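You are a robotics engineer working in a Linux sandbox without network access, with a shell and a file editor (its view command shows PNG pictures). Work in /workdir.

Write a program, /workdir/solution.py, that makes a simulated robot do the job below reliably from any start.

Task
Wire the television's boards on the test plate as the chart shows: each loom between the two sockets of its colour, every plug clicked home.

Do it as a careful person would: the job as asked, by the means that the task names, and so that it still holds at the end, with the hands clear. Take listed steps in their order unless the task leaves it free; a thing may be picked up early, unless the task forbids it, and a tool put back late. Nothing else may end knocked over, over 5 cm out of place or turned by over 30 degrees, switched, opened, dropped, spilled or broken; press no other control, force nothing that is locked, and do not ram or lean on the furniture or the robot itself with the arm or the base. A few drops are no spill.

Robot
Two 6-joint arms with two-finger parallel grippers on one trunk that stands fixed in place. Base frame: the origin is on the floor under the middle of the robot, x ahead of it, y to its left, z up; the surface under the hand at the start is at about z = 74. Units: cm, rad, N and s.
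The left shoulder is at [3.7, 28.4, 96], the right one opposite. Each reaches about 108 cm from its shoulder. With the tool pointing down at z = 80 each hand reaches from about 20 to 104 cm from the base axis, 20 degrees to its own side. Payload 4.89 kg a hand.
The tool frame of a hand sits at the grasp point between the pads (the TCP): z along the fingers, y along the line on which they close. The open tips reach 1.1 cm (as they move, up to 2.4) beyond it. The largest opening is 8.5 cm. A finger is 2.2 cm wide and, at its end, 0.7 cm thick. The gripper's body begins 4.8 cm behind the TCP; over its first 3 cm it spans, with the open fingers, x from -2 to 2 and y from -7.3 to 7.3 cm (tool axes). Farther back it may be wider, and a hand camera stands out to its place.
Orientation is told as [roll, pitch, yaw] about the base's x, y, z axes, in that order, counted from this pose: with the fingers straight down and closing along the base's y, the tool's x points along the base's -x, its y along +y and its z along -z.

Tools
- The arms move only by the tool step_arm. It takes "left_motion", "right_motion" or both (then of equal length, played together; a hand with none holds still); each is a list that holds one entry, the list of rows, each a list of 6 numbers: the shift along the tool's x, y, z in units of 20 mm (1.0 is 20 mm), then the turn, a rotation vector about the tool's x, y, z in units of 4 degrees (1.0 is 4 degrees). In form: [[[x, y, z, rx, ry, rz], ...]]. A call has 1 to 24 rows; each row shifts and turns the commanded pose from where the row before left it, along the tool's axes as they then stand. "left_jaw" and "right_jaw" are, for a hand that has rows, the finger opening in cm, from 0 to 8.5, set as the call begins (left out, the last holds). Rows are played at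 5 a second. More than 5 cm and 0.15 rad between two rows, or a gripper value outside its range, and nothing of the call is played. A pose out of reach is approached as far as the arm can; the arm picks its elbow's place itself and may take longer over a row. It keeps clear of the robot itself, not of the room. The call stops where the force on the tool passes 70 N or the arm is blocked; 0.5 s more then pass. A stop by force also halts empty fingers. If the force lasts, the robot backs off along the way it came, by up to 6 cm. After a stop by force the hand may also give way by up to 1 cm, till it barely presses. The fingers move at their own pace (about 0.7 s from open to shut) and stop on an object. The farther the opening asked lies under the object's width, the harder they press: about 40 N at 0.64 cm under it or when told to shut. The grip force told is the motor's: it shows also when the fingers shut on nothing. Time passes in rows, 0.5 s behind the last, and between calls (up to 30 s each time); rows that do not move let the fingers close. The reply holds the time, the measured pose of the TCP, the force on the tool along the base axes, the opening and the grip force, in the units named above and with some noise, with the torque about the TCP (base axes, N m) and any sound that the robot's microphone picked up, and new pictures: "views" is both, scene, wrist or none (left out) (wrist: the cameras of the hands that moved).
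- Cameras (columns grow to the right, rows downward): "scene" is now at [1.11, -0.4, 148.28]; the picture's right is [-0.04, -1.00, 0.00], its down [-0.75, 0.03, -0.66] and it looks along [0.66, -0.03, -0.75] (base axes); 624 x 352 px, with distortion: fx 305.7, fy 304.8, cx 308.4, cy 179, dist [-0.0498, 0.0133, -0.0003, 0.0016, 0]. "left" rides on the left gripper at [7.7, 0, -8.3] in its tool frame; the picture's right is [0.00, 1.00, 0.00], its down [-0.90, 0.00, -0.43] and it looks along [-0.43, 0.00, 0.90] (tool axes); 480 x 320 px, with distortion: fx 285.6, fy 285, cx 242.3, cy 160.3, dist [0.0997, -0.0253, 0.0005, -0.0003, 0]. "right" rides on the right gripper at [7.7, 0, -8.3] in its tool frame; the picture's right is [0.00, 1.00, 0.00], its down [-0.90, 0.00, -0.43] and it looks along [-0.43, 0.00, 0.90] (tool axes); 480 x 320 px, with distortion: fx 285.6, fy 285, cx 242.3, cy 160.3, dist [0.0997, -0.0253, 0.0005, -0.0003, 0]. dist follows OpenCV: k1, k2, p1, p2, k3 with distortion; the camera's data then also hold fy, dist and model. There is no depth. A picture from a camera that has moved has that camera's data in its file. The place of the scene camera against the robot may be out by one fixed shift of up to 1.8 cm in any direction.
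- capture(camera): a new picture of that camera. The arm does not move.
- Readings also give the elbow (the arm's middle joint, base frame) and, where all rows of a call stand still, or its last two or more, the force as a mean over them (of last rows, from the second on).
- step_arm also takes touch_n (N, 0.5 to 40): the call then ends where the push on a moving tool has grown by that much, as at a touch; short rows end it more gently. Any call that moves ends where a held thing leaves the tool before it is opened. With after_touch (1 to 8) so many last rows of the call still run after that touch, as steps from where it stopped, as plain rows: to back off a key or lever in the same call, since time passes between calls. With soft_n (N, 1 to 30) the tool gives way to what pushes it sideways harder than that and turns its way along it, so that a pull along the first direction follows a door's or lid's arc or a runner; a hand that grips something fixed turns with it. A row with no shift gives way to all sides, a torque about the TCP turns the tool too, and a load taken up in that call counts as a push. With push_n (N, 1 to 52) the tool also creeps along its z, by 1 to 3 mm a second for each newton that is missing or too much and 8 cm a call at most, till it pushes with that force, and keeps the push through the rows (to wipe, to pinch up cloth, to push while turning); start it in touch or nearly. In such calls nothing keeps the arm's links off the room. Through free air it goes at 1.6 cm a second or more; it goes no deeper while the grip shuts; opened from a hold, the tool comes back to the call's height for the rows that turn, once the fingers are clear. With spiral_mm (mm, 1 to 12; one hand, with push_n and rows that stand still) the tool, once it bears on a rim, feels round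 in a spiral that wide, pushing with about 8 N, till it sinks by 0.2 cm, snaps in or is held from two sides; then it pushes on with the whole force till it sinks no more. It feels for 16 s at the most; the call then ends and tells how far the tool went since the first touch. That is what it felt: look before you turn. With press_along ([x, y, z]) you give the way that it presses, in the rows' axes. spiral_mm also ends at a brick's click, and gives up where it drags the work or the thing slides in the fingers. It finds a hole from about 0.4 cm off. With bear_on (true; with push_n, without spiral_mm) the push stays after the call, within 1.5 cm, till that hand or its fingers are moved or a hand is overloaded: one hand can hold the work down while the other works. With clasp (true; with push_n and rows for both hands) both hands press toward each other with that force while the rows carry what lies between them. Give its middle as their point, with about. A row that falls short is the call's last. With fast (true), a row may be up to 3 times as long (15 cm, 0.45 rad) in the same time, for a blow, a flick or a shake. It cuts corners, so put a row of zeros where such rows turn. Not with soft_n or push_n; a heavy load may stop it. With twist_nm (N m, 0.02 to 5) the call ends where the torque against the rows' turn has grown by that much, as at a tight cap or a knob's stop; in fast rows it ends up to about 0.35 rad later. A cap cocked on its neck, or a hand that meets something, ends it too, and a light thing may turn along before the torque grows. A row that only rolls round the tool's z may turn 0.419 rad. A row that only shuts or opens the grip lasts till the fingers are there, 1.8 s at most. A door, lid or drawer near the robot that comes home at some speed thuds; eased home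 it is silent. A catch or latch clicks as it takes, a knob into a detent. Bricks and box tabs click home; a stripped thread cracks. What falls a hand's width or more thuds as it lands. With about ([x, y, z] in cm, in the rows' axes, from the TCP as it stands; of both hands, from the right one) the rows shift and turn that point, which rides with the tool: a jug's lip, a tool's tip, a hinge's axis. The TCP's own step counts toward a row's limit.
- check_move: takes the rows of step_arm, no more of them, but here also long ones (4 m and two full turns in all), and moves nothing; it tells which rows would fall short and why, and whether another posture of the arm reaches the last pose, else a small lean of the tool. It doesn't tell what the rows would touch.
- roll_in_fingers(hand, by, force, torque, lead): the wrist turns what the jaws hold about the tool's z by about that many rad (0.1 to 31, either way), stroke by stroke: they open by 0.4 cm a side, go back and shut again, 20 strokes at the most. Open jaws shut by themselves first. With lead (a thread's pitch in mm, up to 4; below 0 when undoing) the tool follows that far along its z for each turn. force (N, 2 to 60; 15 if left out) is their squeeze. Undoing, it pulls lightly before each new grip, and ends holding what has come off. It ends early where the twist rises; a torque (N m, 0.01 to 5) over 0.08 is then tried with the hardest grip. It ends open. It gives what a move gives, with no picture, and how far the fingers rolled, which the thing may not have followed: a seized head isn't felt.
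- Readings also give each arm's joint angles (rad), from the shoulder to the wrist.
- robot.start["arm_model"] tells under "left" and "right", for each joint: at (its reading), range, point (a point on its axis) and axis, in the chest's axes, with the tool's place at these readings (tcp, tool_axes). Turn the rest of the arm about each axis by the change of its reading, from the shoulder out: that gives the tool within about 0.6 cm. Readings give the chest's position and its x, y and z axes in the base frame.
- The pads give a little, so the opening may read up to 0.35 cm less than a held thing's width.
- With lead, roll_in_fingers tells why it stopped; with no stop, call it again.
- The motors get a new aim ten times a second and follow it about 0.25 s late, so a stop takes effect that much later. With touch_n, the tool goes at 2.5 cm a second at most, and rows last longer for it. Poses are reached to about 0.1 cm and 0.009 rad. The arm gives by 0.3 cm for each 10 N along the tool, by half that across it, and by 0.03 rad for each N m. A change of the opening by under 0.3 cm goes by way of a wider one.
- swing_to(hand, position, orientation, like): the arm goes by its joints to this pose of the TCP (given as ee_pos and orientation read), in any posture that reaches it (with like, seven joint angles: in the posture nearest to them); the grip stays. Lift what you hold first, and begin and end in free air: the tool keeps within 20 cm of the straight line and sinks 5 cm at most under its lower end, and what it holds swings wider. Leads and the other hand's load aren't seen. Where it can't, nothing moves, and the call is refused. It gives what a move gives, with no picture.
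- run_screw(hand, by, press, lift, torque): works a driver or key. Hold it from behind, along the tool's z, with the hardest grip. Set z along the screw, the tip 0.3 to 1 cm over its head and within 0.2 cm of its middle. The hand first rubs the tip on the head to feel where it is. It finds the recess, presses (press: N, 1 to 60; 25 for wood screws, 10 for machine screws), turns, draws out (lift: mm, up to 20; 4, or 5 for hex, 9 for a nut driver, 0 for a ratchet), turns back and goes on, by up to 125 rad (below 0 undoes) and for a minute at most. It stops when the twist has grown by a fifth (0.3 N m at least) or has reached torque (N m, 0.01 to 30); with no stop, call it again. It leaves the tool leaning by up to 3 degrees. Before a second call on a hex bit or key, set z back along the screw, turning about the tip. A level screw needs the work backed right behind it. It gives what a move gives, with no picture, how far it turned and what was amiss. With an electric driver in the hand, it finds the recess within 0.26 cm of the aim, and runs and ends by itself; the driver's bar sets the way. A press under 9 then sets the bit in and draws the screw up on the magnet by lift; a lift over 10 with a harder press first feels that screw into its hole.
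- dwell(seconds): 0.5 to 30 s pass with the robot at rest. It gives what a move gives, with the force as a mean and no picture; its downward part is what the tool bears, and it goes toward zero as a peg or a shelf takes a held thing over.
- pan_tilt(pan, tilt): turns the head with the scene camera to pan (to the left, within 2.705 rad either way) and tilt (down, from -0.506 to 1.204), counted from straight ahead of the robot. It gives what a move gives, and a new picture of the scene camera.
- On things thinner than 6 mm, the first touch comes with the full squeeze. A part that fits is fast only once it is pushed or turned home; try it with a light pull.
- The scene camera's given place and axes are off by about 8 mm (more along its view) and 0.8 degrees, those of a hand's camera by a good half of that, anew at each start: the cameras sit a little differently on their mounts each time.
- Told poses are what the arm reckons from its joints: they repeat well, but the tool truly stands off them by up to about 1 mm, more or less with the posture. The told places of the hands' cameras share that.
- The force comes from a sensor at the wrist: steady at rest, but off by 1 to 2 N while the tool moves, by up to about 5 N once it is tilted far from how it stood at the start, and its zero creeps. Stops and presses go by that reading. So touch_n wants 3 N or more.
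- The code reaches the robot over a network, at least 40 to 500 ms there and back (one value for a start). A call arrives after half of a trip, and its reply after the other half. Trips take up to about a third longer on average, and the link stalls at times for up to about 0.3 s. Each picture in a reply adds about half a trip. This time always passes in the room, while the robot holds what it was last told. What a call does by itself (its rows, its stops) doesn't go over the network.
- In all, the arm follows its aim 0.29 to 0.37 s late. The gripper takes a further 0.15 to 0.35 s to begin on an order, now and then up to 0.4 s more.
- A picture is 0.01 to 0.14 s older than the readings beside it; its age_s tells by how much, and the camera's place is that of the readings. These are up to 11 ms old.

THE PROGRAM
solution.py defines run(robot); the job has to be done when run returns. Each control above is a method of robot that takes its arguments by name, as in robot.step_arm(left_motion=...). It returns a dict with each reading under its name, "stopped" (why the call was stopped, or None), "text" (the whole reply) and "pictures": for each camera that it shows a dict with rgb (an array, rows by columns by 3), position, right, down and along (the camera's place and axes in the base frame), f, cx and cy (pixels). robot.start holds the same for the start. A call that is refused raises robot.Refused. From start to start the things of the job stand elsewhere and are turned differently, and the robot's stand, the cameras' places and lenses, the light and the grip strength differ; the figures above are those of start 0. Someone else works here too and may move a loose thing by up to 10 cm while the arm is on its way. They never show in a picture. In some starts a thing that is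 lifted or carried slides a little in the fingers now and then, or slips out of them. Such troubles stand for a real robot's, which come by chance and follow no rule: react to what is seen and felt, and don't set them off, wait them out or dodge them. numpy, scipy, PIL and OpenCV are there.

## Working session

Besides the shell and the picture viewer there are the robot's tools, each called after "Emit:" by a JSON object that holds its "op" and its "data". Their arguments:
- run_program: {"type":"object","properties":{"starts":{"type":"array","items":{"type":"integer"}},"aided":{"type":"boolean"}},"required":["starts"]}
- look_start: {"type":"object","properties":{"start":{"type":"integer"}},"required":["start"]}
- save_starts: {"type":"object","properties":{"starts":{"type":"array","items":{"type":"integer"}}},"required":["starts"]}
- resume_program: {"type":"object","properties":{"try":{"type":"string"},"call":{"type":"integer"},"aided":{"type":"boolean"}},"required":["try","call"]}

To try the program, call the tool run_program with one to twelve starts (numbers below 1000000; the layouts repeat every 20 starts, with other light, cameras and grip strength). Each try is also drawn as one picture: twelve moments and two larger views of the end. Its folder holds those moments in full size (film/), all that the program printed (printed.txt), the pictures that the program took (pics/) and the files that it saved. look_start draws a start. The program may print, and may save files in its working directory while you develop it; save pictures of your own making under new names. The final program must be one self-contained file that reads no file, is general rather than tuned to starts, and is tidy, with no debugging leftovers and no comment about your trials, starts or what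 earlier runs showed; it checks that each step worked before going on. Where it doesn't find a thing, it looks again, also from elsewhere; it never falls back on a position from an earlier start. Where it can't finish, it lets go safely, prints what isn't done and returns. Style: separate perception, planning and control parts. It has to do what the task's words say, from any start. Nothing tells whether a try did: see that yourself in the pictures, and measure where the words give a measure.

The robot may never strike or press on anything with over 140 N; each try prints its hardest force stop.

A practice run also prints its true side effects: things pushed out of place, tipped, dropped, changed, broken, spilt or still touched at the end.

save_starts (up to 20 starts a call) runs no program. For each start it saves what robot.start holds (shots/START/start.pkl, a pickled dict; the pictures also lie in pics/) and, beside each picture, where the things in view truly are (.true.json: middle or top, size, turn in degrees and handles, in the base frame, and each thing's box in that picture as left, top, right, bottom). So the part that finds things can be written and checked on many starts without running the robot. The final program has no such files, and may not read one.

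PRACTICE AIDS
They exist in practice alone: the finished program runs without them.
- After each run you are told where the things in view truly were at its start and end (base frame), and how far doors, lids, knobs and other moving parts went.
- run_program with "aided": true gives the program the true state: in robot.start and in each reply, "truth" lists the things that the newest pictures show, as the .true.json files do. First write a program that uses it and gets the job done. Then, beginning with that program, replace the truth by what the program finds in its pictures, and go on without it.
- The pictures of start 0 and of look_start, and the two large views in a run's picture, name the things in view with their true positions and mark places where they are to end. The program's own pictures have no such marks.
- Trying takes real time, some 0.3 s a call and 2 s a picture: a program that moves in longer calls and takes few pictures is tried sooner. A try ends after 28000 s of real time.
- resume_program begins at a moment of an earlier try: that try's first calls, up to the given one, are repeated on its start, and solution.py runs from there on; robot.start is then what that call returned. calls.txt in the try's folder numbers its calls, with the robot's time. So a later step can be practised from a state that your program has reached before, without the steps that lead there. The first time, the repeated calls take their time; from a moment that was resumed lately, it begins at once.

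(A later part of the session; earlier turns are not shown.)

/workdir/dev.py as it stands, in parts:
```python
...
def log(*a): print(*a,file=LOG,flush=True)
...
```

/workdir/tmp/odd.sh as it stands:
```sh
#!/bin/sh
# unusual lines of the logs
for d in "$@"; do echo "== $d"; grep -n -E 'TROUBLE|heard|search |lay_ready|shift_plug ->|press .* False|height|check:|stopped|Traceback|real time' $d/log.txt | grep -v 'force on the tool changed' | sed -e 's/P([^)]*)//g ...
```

```bash
cd /workdir && tmp/odd.sh runs/036_start27 runs/036_start29 && grep -v -E 'force on the tool changed|^   refine' runs/036_start28/log.txt | sed 's/truth \[\]//' | cut -c1-170
```

```text
== runs/036_start27
46:[108] lay_ready right orange [ ] [0 -8.80]
47:      [109] check: right hand would fall short: row 1, 2 (row 1: joint 3 at its end (1 is at the shoulder); short by 2.6 cm and
48:      [110] check: right hand would fall short: row 1, 2, 3, 4, 5 (row 1: joint 3 at its end (1 is at the shoulder); short by 8
61:[145] lay_ready right orange [ ] [0 -8.80]
76:   press (4,) False went [0.03 0.04 -0.04] force [1.20 -0.50 8.30] opening 2.11
77:   height orange [4.50 -16.00] 0.45 0.39
133:real time 970 s
== runs/036_start29
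108:real time 712 s
[0] find_bench
   plate [58.51 3.96 73.98] 0.02 chart [18.90 12.20 0] rms 0.22 [9, 4, 5, 6, 9, 4, 5, 6]
[20] first_plug blue
   plan_first P([-1.48 -25.25 0.50] a[0.26 0.96 0] n[0 0 1.00]) twin [0 4.61 0.08] (0.3, 8.5) swing 0 top 24
   plan_first P([-1.43 -25.32 0.50] a[0.25 0.97 0] n[0 0 1.00]) twin [0 4.60 0.03] (0.3, 8.5) swing 0 top 24
[29] close_on right P([-1.43 -25.32 0.50] a[0.25 0.97 0] n[0 0 1.00]) G(slant55 at[0.48 0 -0.60] play0.65 c0.28)
   opening 2.79 off [-0.13 0.09 -0.04]
[36] plug_in right blue 0 G(slant55 at[0.48 0 -0.60] play0.65 c0.28)
   press (4,) True went [0.04 0 -1.35] force [0.70 0.80 -0.40] opening 2.79
[42] second_plug blue
[42] look_closely right blue [63.80 11.96 75.93]
   look_closely -> [P([5.63 8.33 1.98] a[-0.15 0 -0.99] n[0.99 -0.06 -0.15]) [. .]]
[52] close_on right P([5.64 8.35 1.97] a[-0.15 0 -0.99] n[-0.99 0.08 0.15]) G(slant62 at[0.25 0 -0.19] play0.65 c0.12)
   opening 2.85 off [0.01 -0.02 -0.02]
[56] plug_in right blue 1 G(slant62 at[0.25 0 -0.19] play0.65 c0.12)
   press (4,) True went [-0.08 -0.02 -1.10] force [0.40 0.80 0.30] opening 2.79
[62] first_plug green
      [66] check: right hand would fall short: row 1, 2, 3, 4 (row 1: the arm would meet the robot's body; short by 5.9 cm and 0.14 rad; another posture of the arm reache
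      [67] check: right hand would fall short: row 1, 2, 3, 4 (row 1: the arm would meet the robot's body; short by 5.9 cm and 0.14 rad; another posture of the arm reache
      [68] check: right hand would fall short: row 1, 2, 3, 4 (row 1: the arm would meet the robot's body; short by 5.9 cm and 0.14 rad; another posture of the arm reache
      [69] check: right hand would fall short: row 1, 2, 3, 4 (row 1: the arm would meet the robot's body; short by 5.9 cm and 0.14 rad; another posture of the arm reache
      [70] check: right hand would fall short: row 1, 2, 3, 4 (row 1: the arm would meet the robot's body; short by 5.9 cm and 0.14 rad; another posture of the arm reache
   plan_first P([-17.96 -19.90 0.50] a[0.46 0.89 0] n[0 0 1.00]) twin [0 -4.60 0.01] (0.3, -8.0) None
[70] lay_ready right green [P([-17.96 -19.90 0.50] a[0.46 0.89 0] n[0 0 1.00]) P([-22.03 -17.76 0.50] a[0.44 0.90 0] n[0 0 1.00])] [0.30 -8.00]
      [71] check: right hand would fall short: row 1, 2, 3, 4, 5 (row 1: the arm would meet the robot's body; short by 4.8 cm and 0.122 rad; another posture of the arm re
      [72] check: right hand would fall short: row 1, 2, 3, 4, 5 (row 1: the arm would meet the robot's body; short by 9.5 cm and 0.297 rad; another posture of the arm re
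      [73] check: right hand would fall short: row 1, 2, 3, 4, 5 (row 1: the arm would meet the robot's body; short by 3.6 cm and 0.087 rad; another posture of the arm re
      [74] check: right hand would fall short: row 3 (row 3: the arm would meet the robot's body; short by 0.8 cm and 0.0 rad; another posture of the arm reaches the last
      [75] check: right hand would fall short: row 1, 2, 3, 4, 5 (row 1: the arm would meet the robot's body; short by 5.9 cm and 0.157 rad; another posture of the arm re
      [76] check: right hand would fall short: row 1, 2, 3, 4, 5 (row 1: the arm would meet the robot's body; short by 8.0 cm and 0.192 rad; another posture of the arm re
[77] look_closely right green [40.56 -15.95 74.48]
      [81] check: right hand would fall short: row 1 (row 1: the arm would meet the robot's body; short by 2.4 cm and 0.314 rad; another posture of the arm reaches the la
   look_closely -> [P([-17.96 -19.95 0.47] a[0.48 0.88 -0.01] n[0.12 -0.05 0.99]) [. .]]
[84] shift_plug P([-14.00 -22.00 0.50] a[0.26 0.97 0] n[0 0 1.00]) (np.float64(0.0),)
[86] close_on right P([-17.96 -19.95 0.47] a[0.48 0.88 -0.01] n[0.12 -0.05 0.99]) G(slant25 at[0.06 0 -2.65] play0.55 c0.37)
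   opening 0.37 off [0.06 0.01 -0.01]
[93] look_closely right green [36.48 -13.81 74.48]
      [97] check: right hand would fall short: row 1 (row 1: the arm would meet the robot's body; short by 2.6 cm and 0.332 rad; another posture of the arm reaches the la
   look_closely -> [P([-21.71 -18.19 0.27] a[0.25 0.95 -0.16] n[0.93 -0.19 0.32]) [. .]]
[100] shift_plug P([-18.54 -20.78 0.50] a[0.26 0.97 0] n[0 0 1.00]) (np.float64(0.0),)
      [101] check: right hand would fall short: row 4, 5 (row 4: the arm would meet the robot's body; short by 0.3 cm and 0.175 rad; no clear posture reaches the last pos
      [102] check: right hand would fall short: row 4, 5 (row 4: the arm would meet the robot's body; short by 0.9 cm and 0.454 rad; another posture of the arm reaches th
[104] close_on right P([-21.71 -18.19 0.27] a[0.25 0.95 -0.16] n[0.93 -0.19 0.32]) G(slant0 at[-0.38 0.14 -5.95] play0.35 c0.66)
   TROUBLE in close_on the fingers shut to 0.00 cm on a width of 0.40 cm
   TROUBLE in shift_plug the fingers shut to 0.00 cm on a width of 0.40 cm
   TROUBLE in lay_ready the fingers shut to 0.00 cm on a width of 0.40 cm
   TROUBLE in first_plug the fingers shut to 0.00 cm on a width of 0.40 cm
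[107] let_go
[109] first_plug green
   plan_first P([-13.66 -21.86 0.50] a[0.47 0.88 0] n[0 0 1.00]) twin [0 -9.15 -0.44] (0.3, -8.0) None
[112] lay_ready right green [P([-13.66 -21.86 0.50] a[0.47 0.88 0] n[0 0 1.00]) P([-21.94 -17.93 0.50] a[0.14 0.99 0] n[0 0 1.00])] [0.30 -8.00]
      [113] check: right hand would fall short: row 1, 3 (row 1: the arm would meet the robot's body; short by 1.4 cm and 0.035 rad; another posture of the arm reaches th
[114] look_closely right green [44.86 -17.91 74.48]
      [118] check: right hand would fall short: row 1 (row 1: the arm would meet the robot's body; short by 1.7 cm and 0.227 rad; no clear posture reaches the last pose f
   look_closely -> [P([-13.66 -21.89 0.49] a[0.46 0.89 0.02] n[-0.09 0.07 -0.99]) [. .]]
[121] shift_plug P([-14.00 -22.00 0.50] a[0.26 0.97 0] n[0 0 1.00]) (np.float64(0.0),)
[123] close_on right P([-13.66 -21.89 0.49] a[0.46 0.89 0.02] n[0.09 -0.07 0.99]) G(slant0 at[-0.40 0 -2.75] play0.55 c0.32)
   opening 0.40 off [-0.03 -0.07 0.14]
[130] look_closely right green [36.58 -13.98 74.48]
      [134] check: right hand would fall short: row 1 (row 1: the arm would meet the robot's body; short by 2.7 cm and 0.332 rad; another posture of the arm reaches the l
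   look_closely -> [P([-21.90 -18.10 0.50] a[0.10 0.99 0] n[0 0 1.00]) [. .]]
[137] shift_plug P([-18.54 -20.78 0.50] a[0.26 0.97 0] n[0 0 1.00]) (np.float64(0.0),)
[139] close_on right P([-21.90 -18.10 0.50] a[0.10 0.99 0] n[0 0 1.00]) G(slant0 at[-0.40 0 -2.75] play0.55 c0.32)
   opening 0.37 off [-0.01 0.06 -0.03]
[146] first_plug green
   plan_first P([-13.74 -21.78 0.50] a[0.37 0.93 0] n[0 0 1.00]) twin [0 -4.88 -0.66] (0.3, -8.0) swing 0 top 23
   plan_first P([-13.75 -21.85 0.50] a[0.34 0.94 0] n[0 0 1.00]) twin [0 -4.87 -0.54] (0.3, -8.0) swing 0 top 23
[155] close_on right P([-13.75 -21.85 0.50] a[0.34 0.94 0] n[0 0 1.00]) G(slant55 at[0.40 0 0.04] play0.65 c0.10)
   opening 1.49 off [-0.04 0.05 0.01]
[162] plug_in right green 0 G(slant55 at[0.40 0 0.04] play0.65 c0.10)
   press (4,) True went [-0.11 -0.06 -0.96] force [-0.10 1.30 0.30] opening 1.49
   way_out 3 [-2.13 -5.05 0.60] tool z [0.61 0.02 -0.79]
[168] second_plug green
[168] look_closely right green [64.31 -13.04 76.83]
   look_closely -> [P([5.91 -17.83 2.74] a[0.01 -0.01 -1.00] n[1.00 0.02 0.01]) [. .]]
[178] close_on right P([5.92 -17.84 2.71] a[0.03 -0.01 -1.00] n[-1.00 -0.04 -0.02]) G(slant70 at[0.25 0 -0.61] play0.65 c0.31)
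   opening 1.52 off [0.07 0.01 -0.11]
[182] plug_in right green 1 G(slant70 at[0.25 0 -0.61] play0.65 c0.31)
   press (4,) True went [-0.10 0.01 -0.81] force [0.40 1.30 0.80] opening 1.52
   way_out 2 [-4.87 0.03 3.19] tool z [0.36 -0.01 -0.93]
[188] first_plug orange
   plan_first P([12.41 -23.71 0.50] a[-0.26 0.97 0] n[0 0 1.00]) twin [0 -4.61 -0.01] (0, -8.8) swing 0 top 23
   plan_first P([12.41 -23.74 0.50] a[-0.27 0.96 0] n[0 0 1.00]) twin [0 -4.64 0.02] (0, -8.8) swing 0 top 23
[197] close_on right P([12.41 -23.74 0.50] a[-0.27 0.96 0] n[0 0 1.00]) G(slant55 at[0.40 0 0.04] play0.50 c0.14)
   opening 2.11 off [0.03 0.03 0.04]
[204] plug_in right orange 0 G(slant55 at[0.40 0 0.04] play0.50 c0.14)
   press (4,) True went [-0.20 0.10 -0.94] force [-0.30 1.30 -1.10] opening 2.08
   way_out 3 [-2.20 -8.01 0.69] tool z [0.61 0 -0.79]
[210] second_plug orange
[210] look_closely right orange [63.02 -20.84 75.33]
   look_closely -> [P([5.02 -25.28 1.32] a[0.03 -0.01 -1.00] n[-1.00 -0.01 -0.03]) [. .]]
[220] close_on right P([5.03 -25.27 1.33] a[0.04 -0.01 -1.00] n[-1.00 0.01 -0.04]) G(slant55 at[0.25 0 -0.07] play0.65 c0.06)
   opening 2.11 off [-0.02 0.05 0]
[224] plug_in right orange 1 G(slant55 at[0.25 0 -0.07] play0.65 c0.06)
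   press (4,) True went [0 -0.06 -1.03] force [0.70 0.90 -0.40] opening 2.08
   way_out 2 [-5.56 -0.05 1.76] tool z [0.60 0 -0.80]
[230] first_plug yellow
   plan_first P([9.05 24.84 0.50] a[-0.39 -0.92 0] n[0 0 1.00]) twin [0 4.60 -0.06] (0, 8.5) swing 0 top 23
   plan_first P([9.04 24.96 0.50] a[-0.41 -0.91 0] n[0 0 1.00]) twin [0 4.61 -0.01] (0, 8.5) swing 0 top 23
[240] close_on left P([9.04 24.96 0.50] a[-0.41 -0.91 0] n[0 0 1.00]) G(slant55 at[0.40 0 0.04] play0.65 c0.10)
   opening 1.80 off [-0.09 -0.20 0.01]
[247] plug_in left yellow 0 G(slant55 at[0.40 0 0.04] play0.65 c0.10)
   press (4,) True went [-0.09 0.09 -1.08] force [-0.60 1.00 2.40] opening 1.80
[253] second_plug yellow
[253] look_closely left yellow [67.90 26.46 75.33]
   look_closely -> [P([9.69 22.89 1.34] a[0.04 0 -1.00] n[1.00 -0.03 0.04]) [. .]]
[263] close_on left P([9.70 22.89 1.35] a[0.05 0.01 -1.00] n[-1.00 0.02 -0.05]) G(slant55 at[0.25 0 -0.07] play0.65 c0.06)
   opening 1.80 off [0.03 0 -0.01]
[267] plug_in left yellow 1 G(slant55 at[0.25 0 -0.07] play0.65 c0.06)
   press (4,) True went [-0.12 0.01 -0.99] force [-0.90 1.40 1.70] opening 1.80
[273] first_plug red
   plan_first P([-16.30 24.55 0.50] a[0.37 -0.93 0] n[0 0 1.00]) twin [0 -4.59 -0.05] (-0.3, -9.0) swing 0 top 23
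   plan_first P([-16.34 24.64 0.50] a[0.39 -0.92 0] n[0 0 1.00]) twin [0 -4.59 0.02] (-0.3, -9.0) swing 0 top 23
[282] close_on left P([-16.34 24.64 0.50] a[0.39 -0.92 0] n[0 0 1.00]) G(slant55 at[0.25 0 -0.27] play0.50 c0.14)
   opening 2.39 off [-0.09 0.21 0.15]
      [287] ['stopped in row 7 (left hand): the held thing left the tool; the commanded pose is now the measured one']
   TROUBLE in first_plug the left arm was stopped: what it held has slipped
[287] let_go
[289] first_plug red
   plan_first P([-17.39 25.90 0.50] a[0.25 -0.97 0] n[0 0 1.00]) twin [0 -5.23 0.70] (-0.3, -9.0) swing 0 top 23
   plan_first P([-17.41 26.02 0.50] a[0.26 -0.97 0] n[0 0 1.00]) twin [0 -5.23 0.73] (-0.3, -9.0) swing 0 top 23
[298] close_on left P([-17.41 26.02 0.50] a[0.26 -0.97 0] n[0 0 1.00]) G(slant55 at[0.40 0 0.04] play0.65 c0.10)
   opening 2.39 off [-0.03 0 0.02]
[305] plug_in left red 0 G(slant55 at[0.40 0 0.04] play0.65 c0.10)
   press (4,) True went [-0.13 0.01 -0.97] force [-0.20 0.70 1.80] opening 2.39
[311] second_plug red
[311] look_closely left red [50.71 2.96 78.03]
   look_closely -> [P([-7.41 -1.19 3.95] a[-0.01 -0.25 -0.97] n[1.00 -0.02 -0.01]) [. .]]
[321] close_on left P([-7.35 -1.23 3.87] a[0.02 -0.26 -0.97] n[-1.00 -0.06 0]) G(slant55 at[0.25 0 -0.07] play0.65 c0.06)
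   opening 2.39 off [0.03 0 -0.03]
[325] plug_in left red 1 G(slant55 at[0.25 0 -0.07] play0.65 c0.06)
   press (4,) True went [-0.01 -0.07 -0.95] force [-1.00 0.20 1.80] opening 2.39
[331] inspect
   missing []
[344] let_go
real time 940 s
```

```bash
cd /workdir && cat > tmp/lg.sh <<'E'
#!/bin/sh
# lg.sh run [from] [to]: condensed log
grep -v -E 'force on the tool changed|^   refine|check:|TROUBLE in (shift_plug|lay_ready|first_plug|second_plug|stand_again)' $1/log.txt | sed -e 's/truth \[\]//' -e 's/(np.float64(\([0-9.]*\)),)/\1/' -e 's/ play/ p/' | cut -c1-${W:-150} | sed -n "${2:-1},${3:-999}p"
E
chmod +x tmp/lg.sh; tmp/lg.sh runs/036_start30 18 190
```

```text
[62] first_plug green
   plan_first P([-14.36 -20.64 0.50] a[0.51 0.86 0] n[0 0 1.00]) twin [0 -4.62 -0.07] (0.3, -8.0) swing 0 top 23
   plan_first P([-14.39 -20.66 0.50] a[0.50 0.87 0] n[0 0 1.00]) twin [0 -4.63 0] (0.3, -8.0) swing 0 top 23
[74] close_on right P([-14.39 -20.66 0.50] a[0.50 0.87 0] n[0 0 1.00]) G(slant55 at[0.40 0 0.04] p0.65 c0.10)
   opening 1.47 off [-0.02 -0.10 0]
[81] plug_in right green 0 G(slant55 at[0.40 0 0.04] p0.65 c0.10)
   press (4,) True went [-0.09 0.07 -0.97] force [2.40 -2.10 2.20] opening 1.51
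   way_out 3 [-2.21 -5.02 0.61] tool z [0.61 0.02 -0.80]
[87] second_plug green
[87] look_closely right green [74.35 -18.05 76.82]
   look_closely -> [P([5.76 -17.89 2.73] a[0.05 -0.02 -1.00] n[1.00 -0.02 0.05]) [. .]]
[97] close_on right P([5.77 -17.88 2.72] a[0.06 -0.01 -1.00] n[-1.00 0.03 -0.06]) G(slant70 at[0.25 0 -0.61] p0.65 c0.31)
   TROUBLE in close_on the fingers shut to 1.68 cm on a width of 1.50 cm
[100] let_go
   way_out 2 [-4.98 0.18 3.01] tool z [0.40 -0.02 -0.92]
[102] second_plug green
[102] look_closely right green [74.32 -18.93 76.71]
   look_closely -> [P([6.11 -17.83 2.74] a[0 -0.06 -1.00] n[0.94 0.33 -0.02]) [. .]]
[112] close_on right P([6.15 -17.80 2.75] a[0.02 -0.05 -1.00] n[-0.98 -0.18 -0.01]) G(slant70 at[0.25 0 -0.61] p0.65 c0.31)
   TROUBLE in close_on the fingers shut to 0.00 cm on a width of 1.50 cm
[115] let_go
   way_out 2 [-4.79 -0.73 3.23] tool z [0.36 0.02 -0.93]
[117] second_plug green
[117] look_closely right green [74.67 -18.88 76.71]
   look_closely -> [P([6.69 -17.90 2.79] a[-0.16 -0.11 -0.98] n[-0.83 -0.53 0.19]) [. .]]
[127] close_on right P([6.73 -17.92 2.76] a[-0.15 -0.11 -0.98] n[-0.83 -0.52 0.19]) G(slant55 at[0.25 0 -0.77] p0.65 c0.28)
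   opening 1.51 off [0.06 -0.03 0.02]
[131] plug_in right green 1 G(slant55 at[0.25 0 -0.77] p0.65 c0.28)
   press (4,) True went [-0.04 -0.04 -1.09] force [3.20 -2.00 2.00] opening 1.51
   way_out 2 [-5.56 -0.19 1.73] tool z [0.61 0.06 -0.79]
[137] first_plug orange
   plan_first P([9.58 44.18 0.50] a[-0.13 -0.99 0] n[0 0 1.00]) twin [0 -2.26 -1.08] (0, -8.8) None
[156] lay_ready left orange [P([9.58 44.18 0.50] a[-0.13 -0.99 0] n[0 0 1.00]) P([11.95 44.95 0.50] a[0.44 -0.90 0] n[0 0 1.00])] [0 -8.80]
[157] look_closely left orange [77.95 43.14 74.47]
   look_closely -> [P([8.20 44.94 0.89] a[0.02 -0.94 -0.35] n[0.84 0.21 -0.50]) [. . .]]
[166] shift_plug P([7.19 42.63 0.50] a[0.44 -0.90 0] n[0 0 1.00]) 0.0
[168] close_on left P([8.20 44.94 0.89] a[0.02 -0.94 -0.35] n[-0.84 -0.21 0.50]) G(slant25 at[0.06 0 -2.65] p0.55 c0.37)
   TROUBLE in close_on the fingers shut to 0.00 cm on a width of 0.40 cm
[171] let_go
[173] first_plug orange
   plan_first P([1.93 48.62 0.50] a[-0.99 0.12 0] n[0 0 1.00]) twin [0 -3.32 -8.01] (0, -8.8) None
[176] lay_ready left orange [P([1.93 48.62 0.50] a[-0.99 0.12 0] n[0 0 1.00]) P([9.49 44.37 0.50] a[-0.36 -0.93 0] n[0 0 1.00])] [0 -8.80]
[177] look_closely left orange [70.29 47.57 74.47]
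   look_closely -> [P([5.55 47.24 2.89] a[0.44 -0.88 0.16] n[-0.08 -0.22 -0.97]) [. . .]]
[186] shift_plug P([4.54 46.26 0.50] a[-0.36 -0.93 0] n[0 0 1.00]) 0.0
[203] let_go
[203] first_plug orange
[206] search left orange [[72.90 45.21 74.47] [77.86 43.34 74.47] [54.49 3.90 73.97] [78.49 3.97 73.97]] 2
   search -> [P([12.03 45.16 0] a[0.36 -0.69 -0.63] n[-0.24 0.58 -0.78]) P([2.37 55.66 1.89] a[-0.97 -0.07 -0.24] n[0.24 -0.54 -0.81])]
   plan_first P([2.37 55.66 1.89] a[-0.97 -0.07 -0.24] n[-0.24 0.54 0.81]) twin [-9.51 -7.02 -8.21] (0, -8.8) None
[279] lay_ready left orange [P([2.37 55.66 1.89] a[-0.97 -0.07 -0.24] n[-0.24 0.54 0.81]) P([12.03 45.16 0] a[0.36 -0.69 -0.63] n[0.24 -0.58 0.78])] [
[280] look_closely left orange [80.40 44.13 73.98]
   look_closely -> [P([9.57 43.88 1.11] a[-0.20 -0.71 -0.68] n[-0.70 0.59 -0.40]) [. . .]]
[289] shift_plug P([10.75 39.25 0.50] a[0.71 -0.71 0] n[0 0 1.00]) 0.0
[293] close_on left P([9.57 43.88 1.11] a[-0.20 -0.71 -0.68] n[0.70 -0.59 0.40]) G(slant0 at[-0.38 -0.14 -2.75] p0.35 c0.47)
   TROUBLE in close_on the fingers shut to 0.00 cm on a width of 0.40 cm
[296] let_go
[298] first_plug orange
[301] search left orange [[79.13 38.22 74.47] [80.40 44.13 73.98] [54.49 3.90 73.97] [78.49 3.97 73.97]] 2
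   search -> [P([2.44 55.59 2.10] a[-0.95 -0.11 -0.28] n[0.29 -0.60 -0.75]) P([12.13 45.13 0.03] a[0.45 -0.71 -0.54] n[-0.12 0.55 -0.83])]
   plan_first P([2.44 55.59 2.10] a[-0.95 -0.11 -0.28] n[-0.29 0.60 0.75]) twin [-10.62 -6.20 -7.50] (0, -8.8) None
[326] lay_ready left orange [P([2.44 55.59 2.10] a[-0.95 -0.11 -0.28] n[-0.29 0.60 0.75]) P([12.13 45.13 0.03] a[0.45 -0.71 -0.54] n[0.12 -0.55 0.83])
[327] look_closely left orange [80.50 44.10 74.00]
   look_closely -> [P([13.71 45.71 1.38] a[-0.40 -0.92 0] n[-0.34 0.15 -0.93]) [. . .]]
[337] shift_plug P([10.75 39.25 0.50] a[0.71 -0.71 0] n[0 0 1.00]) 0.0
[343] close_on left P([13.71 45.71 1.38] a[-0.40 -0.92 0] n[0.34 -0.15 0.93]) G(slant0 at[-0.38 -0.14 -2.75] p0.35 c0.47)
   TROUBLE in close_on the fingers shut to 0.00 cm on a width of 0.40 cm
[346] let_go
[348] first_plug orange
[351] search left orange [[79.13 38.22 74.47] [70.78 54.53 76.07] [54.49 3.90 73.97] [78.49 3.97 73.97]] 2
   search -> [P([14.11 45.24 0.50] a[0.46 -0.89 -0.06] n[-0.57 -0.35 0.74]) P([9.36 44.17 0.68] a[-0.28 -0.66 -0.70] n[-0.13 -0.69 0.71])]
   plan_first P([9.36 44.17 0.68] a[-0.28 -0.66 -0.70] n[-0.13 -0.69 0.71]) twin [-1.49 -4.22 -1.92] (0, -8.8) None
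[424] lay_ready left orange [P([9.36 44.17 0.68] a[-0.28 -0.66 -0.70] n[-0.13 -0.69 0.71]) P([14.11 45.24 0.50] a[0.46 -0.89 -0.06] n[-0.57 -0.35 0.74
[425] look_closely left orange [77.74 43.14 74.65]
   look_closely -> [P([9.41 44.56 0.62] a[-0.28 -0.54 -0.79] n[0.16 -0.84 0.52]) [. . .]]
[434] shift_plug P([10 35.50 0.50] a[0.50 -0.87 0] n[0 0 1.00]) 0.0
[436] close_on left P([9.41 44.56 0.62] a[-0.28 -0.54 -0.79] n[0.16 -0.84 0.52]) G(slant0 at[-0.40 0 -2.75] p0.55 c0.32)
   TROUBLE in close_on the fingers met something short of the plug
[438] let_go
[440] first_plug orange
   plan_first P([8.12 44.79 0.50] a[-0.16 -0.99 0] n[0 0 1.00]) twin [0 -1.52 0.31] (0, -8.8) None
[443] lay_ready left orange [P([8.12 44.79 0.50] a[-0.16 -0.99 0] n[0 0 1.00]) P([9.58 44.25 0.50] a[-0.22 -0.98 0] n[0 0 1.00])] [0 -8.80]
[444] look_closely left orange [76.49 43.75 74.47]
   look_closely -> [P([8.73 45.33 0.09] a[-0.13 -0.98 -0.16] n[-0.48 0.20 -0.85]) [. . .]]
[453] shift_plug P([4.41 45.42 0.50] a[-0.22 -0.98 0] n[0 0 1.00]) 0.0
[456] close_on left P([8.73 45.33 0.09] a[-0.13 -0.98 -0.16] n[0.48 -0.20 0.85]) G(slant25 at[0.06 0 -5.85] p0.55 c0.56)
   TROUBLE in close_on the fingers met something short of the plug
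[458] let_go
      [460] ['left hand out of reach, approached as far as the arm can: row 8 (row 8: joint 3 at its end (1 is at the shoulder); short by 1.2 cm and 0
[460] first_plug orange
   plan_first P([21.74 44.87 0.50] a[1.00 0.08 0] n[0 0 1.00]) twin [0 -5.61 -19.98] (0, -8.8) None
[463] lay_ready left orange [P([21.74 44.87 0.50] a[1.00 0.08 0] n[0 0 1.00]) P([1.39 48.94 0.50] a[-1.00 0.01 0] n[0 0 1.00])] [0 -8.80]
[466] look_closely left orange [90.11 43.88 74.47]
   look_closely -> [None [. . .]]
[475] first_plug orange
   plan_first P([9.37 43.67 0.50] a[-0.10 -1.00 0] n[0 0 1.00]) twin [0 -2.41 -0.69] (0, -8.8) None
[485] lay_ready left orange [P([9.37 43.67 0.50] a[-0.10 -1.00 0] n[0 0 1.00]) P([11.83 44.13 0.50] a[0.22 -0.98 0] n[0 0 1.00])] [0 -8.80]
[486] look_closely left orange [77.74 42.64 74.47]
   look_closely -> [P([9.18 43.88 0.16] a[-0.37 -0.63 -0.68] n[-0.14 0.76 -0.63]) [. . .]]
[495] shift_plug P([6.66 42.97 0.50] a[0.22 -0.98 0] n[0 0 1.00]) 0.0
[498] close_on left P([9.18 43.88 0.16] a[-0.37 -0.63 -0.68] n[0.14 -0.76 0.63]) G(slant0 at[-0.40 0 -4.45] p0.55 c0.42)
   TROUBLE in close_on the fingers shut to 0.08 cm on a width of 0.40 cm
[501] let_go
[503] first_plug orange
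[506] search left orange [[75.03 41.92 74.47] [77.74 42.64 74.47] [54.49 3.90 73.97] [78.49 3.97 73.97]] 2
   search -> [P([2.37 56.09 1.65] a[-0.96 0.01 -0.26] n[0.20 -0.64 -0.74]) P([8.97 43.85 0.58] a[-0.06 -0.54 -0.84] n[0.04 0.84 -0.54])]
   plan_first P([2.37 56.09 1.65] a[-0.96 0.01 -0.26] n[-0.20 0.64 0.74]) twin [-9.89 -7.61 -6.22] (0, -8.8) None
[579] lay_ready left orange [P([2.37 56.09 1.65] a[-0.96 0.01 -0.26] n[-0.20 0.64 0.74]) P([8.97 43.85 0.58] a[-0.06 -0.54 -0.84] n[-0.04 -0.84 0.54])
[580] look_closely left orange [77.35 42.82 74.56]
   look_closely -> [P([8.52 44.16 0.71] a[-0.50 -0.49 -0.71] n[0.07 0.80 -0.60]) [. . .]]
[589] shift_plug P([8.59 38.15 0.50] a[0.50 -0.87 0] n[0 0 1.00]) 0.0
[591] close_on left P([8.52 44.16 0.71] a[-0.50 -0.49 -0.71] n[-0.07 -0.80 0.60]) G(slant0 at[-0.40 0 -2.75] p0.55 c0.32)
   opening 0.21 off [0.09 -0.08 -0.15]
[598] look_closely left orange [70.70 55.03 75.62]
   look_closely -> [P([1.88 56.40 0.67] a[-0.70 0.32 -0.63] n[-0.19 0.77 0.61]) [. . .]]
[607] shift_plug P([4.00 35.50 0.50] a[0.50 -0.87 0] n[0 0 1.00]) 0.0
[609] close_on left P([1.88 56.40 0.67] a[-0.70 0.32 -0.63] n[-0.19 0.77 0.61]) G(slant0 at[-0.40 0 -2.75] p0.55 c0.32)
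   TROUBLE in close_on the fingers shut to 0.00 cm on a width of 0.40 cm
[612] let_go
[614] first_plug orange
[617] search left orange [[72.40 34.45 74.47] [70.70 55.03 75.62] [54.49 3.90 73.97] [78.49 3.97 73.97]] 2
   search -> [P([6.26 42.14 0.36] a[-0.50 -0.64 -0.58] n[-0.86 0.40 0.30]) P([2.33 41.38 0.50] a[-0.93 -0.36 0] n[0 0 1.00])]
   plan_first P([6.26 42.14 0.36] a[-0.50 -0.64 -0.58] n[-0.86 0.40 0.30]) twin [3.14 -0.76 2.37] (0, -8.8) None
[690] lay_ready left orange [P([6.26 42.14 0.36] a[-0.50 -0.64 -0.58] n[-0.86 0.40 0.30]) P([2.33 41.38 0.50] a[-0.93 -0.36 0] n[0 0 1.00])] [0 -8.80]
[693] look_closely left orange [70.71 40.33 74.47]
   look_closely -> [None [. . .]]
[702] first_plug yellow
   plan_first P([19.42 22.31 0.50] a[-0.15 -0.99 0] n[0 0 1.00]) twin [0 4.60 -0.03] (0, 8.5) swing 45 top 23
   plan_first P([19.33 22.30 0.50] a[-0.16 -0.99 0] n[0 0 1.00]) twin [0 4.61 0.02] (0, 8.5) swing 45 top 23
[712] close_on left P([19.33 22.30 0.50] a[-0.16 -0.99 0] n[0 0 1.00]) G(slant55 at[0.40 0 0.04] p0.65 c0.10)
   opening 1.81 off [-0.07 -0.17 -0.02]
[719] plug_in left yellow 0 G(slant55 at[0.40 0 0.04] p0.65 c0.10)
   press (4,) True went [-0.06 0 -0.85] force [1.40 -1.90 2.60] opening 1.81
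[725] second_plug yellow
[725] look_closely left yellow [77.84 21.47 75.32]
   look_closely -> [P([9.59 22.95 1.32] a[0.08 0.03 -1.00] n[1.00 -0.02 0.08]) [. .]]
[735] close_on left P([9.58 22.93 1.34] a[0.08 0.03 -1.00] n[-1.00 -0.02 -0.08]) G(slant55 at[0.25 0 -0.07] p0.65 c0.06)
   opening 1.81 off [0.06 0.01 -0.07]
[739] plug_in left yellow 1 G(slant55 at[0.25 0 -0.07] p0.65 c0.06)
   press (4,) True went [-0.03 -0.11 -0.96] force [1.40 -1.80 1.70] opening 1.81
   way_out 2 [-5.56 -0.06 1.75] tool z [0.60 0.02 -0.80]
[745] first_plug red
   plan_first P([-21.28 10.17 0.50] a[0.53 -0.85 0] n[0 0 1.00]) twin [0 -4.59 0.03] (-0.3, -9.0) swing 0 top 23
   plan_first P([-21.48 10.30 0.50] a[0.53 -0.85 0] n[0 0 1.00]) twin [0 -4.61 0.02] (-0.3, -9.0) swing 0 top 23
[754] close_on left P([-21.48 10.30 0.50] a[0.53 -0.85 0] n[0 0 1.00]) G(slant55 at[0.25 0 -0.27] p0.50 c0.14)
   opening 2.39 off [0.02 0.14 0.18]
[761] plug_in left red 0 G(slant55 at[0.25 0 -0.27] p0.50 c0.14)
   press (4,) True went [-0.28 0.01 -0.86] force [0.80 -1.10 2.40] opening 2.39
[767] second_plug red
[767] look_closely left red [60.71 -2.09 78.02]
   look_closely -> [P([-7.04 -1.27 4.00] a[0.01 -0.06 -1.00] n[1.00 0.03 0.01]) [. .]]
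[777] close_on left P([-7.04 -1.28 4.02] a[0 -0.06 -1.00] n[-1.00 -0.04 0]) G(slant55 at[0.25 0 -0.07] p0.65 c0.06)
   opening 2.44 off [0.03 -0.04 -0.08]
[781] plug_in left red 1 G(slant55 at[0.25 0 -0.07] p0.65 c0.06)
   press (4,) True went [-0.19 0.06 -0.86] force [1.50 -1.70 2.90] opening 2.39
[787] first_plug orange
[790] search left orange [[74.63 41.09 74.33] [74.63 41.09 74.33] [54.49 3.90 73.97] [78.49 3.97 73.97]] 2
   search -> [P([6.27 42.07 0.37] a[-0.50 -0.65 -0.57] n[-0.86 0.40 0.31]) P([6.85 40.67 0.43] a[0.05 -0.52 -0.85] n[0.97 0.24 -0.09])]
   plan_first P([6.27 42.07 0.37] a[-0.50 -0.65 -0.57] n[-0.86 0.40 0.31]) twin [-1.05 -0.93 0.58] (0, -8.8) None
[863] lay_ready left orange [P([6.27 42.07 0.37] a[-0.50 -0.65 -0.57] n[-0.86 0.40 0.31]) P([6.85 40.67 0.43] a[0.05 -0.52 -0.85] n[-0.97 -0.24 0.09])
[864] look_closely left orange [74.65 41.03 74.34]
   look_closely -> [P([6.94 40.02 0.84] a[0.40 -0.15 -0.90] n[0.84 0.46 0.29]) [. . .]]
[873] first_plug orange
[876] search left orange [[74.65 41.03 74.34] [74.65 41.03 74.34] [54.49 3.90 73.97] [78.49 3.97 73.97]] 2
   search -> [P([0.88 55.14 0.98] a[-0.79 0.36 -0.49] n[-0.54 -0.03 0.84]) P([2.32 41.40 0.50] a[-0.93 -0.36 0] n[0 0 1.00])]
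   plan_first P([0.88 55.14 0.98] a[-0.79 0.36 -0.49] n[-0.54 -0.03 0.84]) twin [-0.72 -12.50 -5.85] (0, -8.8) None
[949] lay_ready left orange [P([0.88 55.14 0.98] a[-0.79 0.36 -0.49] n[-0.54 -0.03 0.84]) P([2.32 41.40 0.50] a[-0.93 -0.36 0] n[0 0 1.00])] [0 -8.80]
[951] look_closely left orange [70.70 40.35 74.47]
   look_closely -> [None [. . .]]
[960] first_plug orange
[964] search left orange [[69.22 54.08 74.95] [69.22 54.08 74.95] [54.49 3.90 73.97] [78.49 3.97 73.97]] 2
   search -> [P([2.32 41.42 0.50] a[-0.93 -0.37 0] n[0 0 1.00]) P([6.16 42.46 0.40] a[-0.57 -0.63 -0.52] n[-0.82 0.45 0.35])]
   plan_first P([6.16 42.46 0.40] a[-0.57 -0.63 -0.52] n[-0.82 0.45 0.35]) twin [2.71 -0.78 2.81] (0, -8.8) None
```

```bash
cd /workdir && tmp/lg.sh runs/036_start30 191 260 | cut -c1-140; ls runs/036_start30/*look_over* | tr '\n' ' '; cat tmp/pm.py; python3 tmp/pm.py tmp/m.png 1 3 $(ls runs/036_start30/*look_over* | head -9)
```

```text
[1037] lay_ready left orange [P([6.16 42.46 0.40] a[-0.57 -0.63 -0.52] n[-0.82 0.45 0.35]) P([2.32 41.42 0.50] a[-0.93 -0.37 0] n[0 0 1.00])
[1040] look_closely left orange [70.70 40.36 74.47]
   look_closely -> [None [. . .]]
[1049] first_plug orange
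   plan_first P([8.34 38.90 0.50] a[0.19 -0.98 0] n[0 0 1.00]) twin [0 -5.08 -8.02] (0, -8.8) None
[1053] lay_ready left orange [P([8.34 38.90 0.50] a[0.19 -0.98 0] n[0 0 1.00]) P([11.78 47.75 0.50] a[0.91 -0.41 0] n[0 0 1.00])] [0 -8.80]
[1054] look_closely left orange [76.73 37.86 74.47]
   look_closely -> [None [. . .]]
[1063] first_plug orange
   plan_first P([22.92 59.02 0.50] a[1.00 0.01 0] n[0 0 1.00]) twin [0 -1.33 -20.53] (0, -8.8) None
[1073] lay_ready left orange [P([22.92 59.02 0.50] a[1.00 0.01 0] n[0 0 1.00]) P([2.38 60.17 0.50] a[-1.00 0.05 0] n[0 0 1.00])] [0 -8.80]
[1076] look_closely left orange [91.25 58.03 74.47]
   look_closely -> [None [. . .]]
[1085] first_plug orange
   plan_first P([0.37 48.64 0.50] a[-0.98 -0.22 0] n[0 0 1.00]) twin [0 -3.06 -10.96] (0, -8.8) None
[1089] lay_ready left orange [P([0.37 48.64 0.50] a[-0.98 -0.22 0] n[0 0 1.00]) P([11.73 48.02 0.50] a[0.99 -0.17 0] n[0 0 1.00])] [0 -8.80]
[1092] look_closely left orange [68.73 47.58 74.47]
   look_closely -> [None [. . .]]
[1101] first_plug orange
   plan_first P([11.57 -25.90 0.50] a[0.46 0.89 0] n[0 0 1.00]) twin [0 -4.63 0.04] (0, -8.8) swing 0 top 23
   plan_first P([11.68 -25.92 0.50] a[0.47 0.88 0] n[0 0 1.00]) twin [0 -4.63 0] (0, -8.8) swing 0 top 23
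[1127] close_on right P([11.68 -25.92 0.50] a[0.47 0.88 0] n[0 0 1.00]) G(slant55 at[0.40 0 0.04] p0.50 c0.14)
   opening 2.12 off [0.07 -0.24 -0.02]
[1134] plug_in right orange 0 G(slant55 at[0.40 0 0.04] p0.50 c0.14)
   press (4,) True went [-0.13 0.19 -0.98] force [2.20 -2.20 1.80] opening 2.08
   way_out 3 [-2.18 -8.01 0.72] tool z [0.62 0 -0.79]
[1140] second_plug orange
[1140] look_closely right orange [73.08 -25.85 75.32]
   look_closely -> [P([5.03 -24.63 1.34] a[0.03 0 -1.00] n[-1.00 0 -0.03]) [. .]]
[1150] close_on right P([5.04 -24.63 1.34] a[0.04 0 -1.00] n[-1.00 -0.02 -0.04]) G(slant55 at[0.25 0 -0.07] p0.65 c0.06)
   opening 2.08 off [0.11 0.04 0.02]
[1154] plug_in right orange 1 G(slant55 at[0.25 0 -0.07] p0.65 c0.06)
   press (4,) True went [-0.03 0.04 -1.14] force [3.00 -2.90 4.10] opening 2.08
   way_out 2 [-5.58 0.04 1.68] tool z [0.61 -0.01 -0.79]
[1160] inspect
   missing []
[1174] let_go
real time 3190 s
runs/036_start30/p023_look_over.pkl runs/036_start30/p065_look_over.pkl runs/036_start30/p068_look_over.pkl runs/036_start30/p1053_look_over.pkl runs/036_start30/p1067_look_over.pkl runs/036_start30/p1070_look_over.pkl runs/036_start30/p1073_look_over.pkl runs/036_start30/p1089_look_over.pkl runs/036_start30/p1105_look_over.pkl runs/036_start30/p1108_look_over.pkl runs/036_start30/p1111_look_over.pkl runs/036_start30/p1115_look_over.pkl runs/036_start30/p1118_look_over.pkl runs/036_start30/p1121_look_over.pkl runs/036_start30/p140_look_over.pkl runs/036_start30/p143_look_over.pkl runs/036_start30/p146_look_over.pkl runs/036_start30/p150_look_over.pkl runs/036_start30/p153_look_over.pkl runs/036_start30/p156_look_over.pkl runs/036_start30/p176_look_over.pkl runs/036_start30/p206_look_over.pkl runs/036_start30/p301_look_over.pkl runs/036_start30/p351_look_over.pkl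 runs/036_start30/p443_look_over.pkl runs/036_start30/p463_look_over.pkl runs/036_start30/p479_look_over.pkl runs/036_start30/p482_look_over.pkl runs/036_start30/p485_look_over.pkl runs/036_start30/p506_look_over.pkl runs/036_start30/p617_look_over.pkl runs/036_start30/p706_look_over.pkl runs/036_start30/p748_look_over.pkl runs/036_start30/p790_look_over.pkl runs/036_start30/p876_look_over.pkl runs/036_start30/p964_look_over.pkl import sys,cv2,numpy as np,pickle
out,sc,cols=sys.argv[1],float(sys.argv[2]),int(sys.argv[3])
ims=[np.ascontiguousarray(pickle.load(open(f,'rb'))['rgb'][...,::-1]) for f in sys.argv[4:]]
ims=[cv2.resize(i,(int(480*sc),int(320*sc)),interpolation=cv2.INTER_CUBIC if sc>=1 else cv2.INTER_AREA) for i in ims]
for i,f in zip(ims,sys.argv[4:]): cv2.putText(i,f.split('/')[-1][:-4],(4,14),0,0.5,(0,255,255),1)
while len(ims)%cols: ims.append(ims[0]*0)
cv2.imwrite(out,np.vstack([np.hstack(ims[i:i+cols]) for i in range(0,len(ims),cols)]))
```

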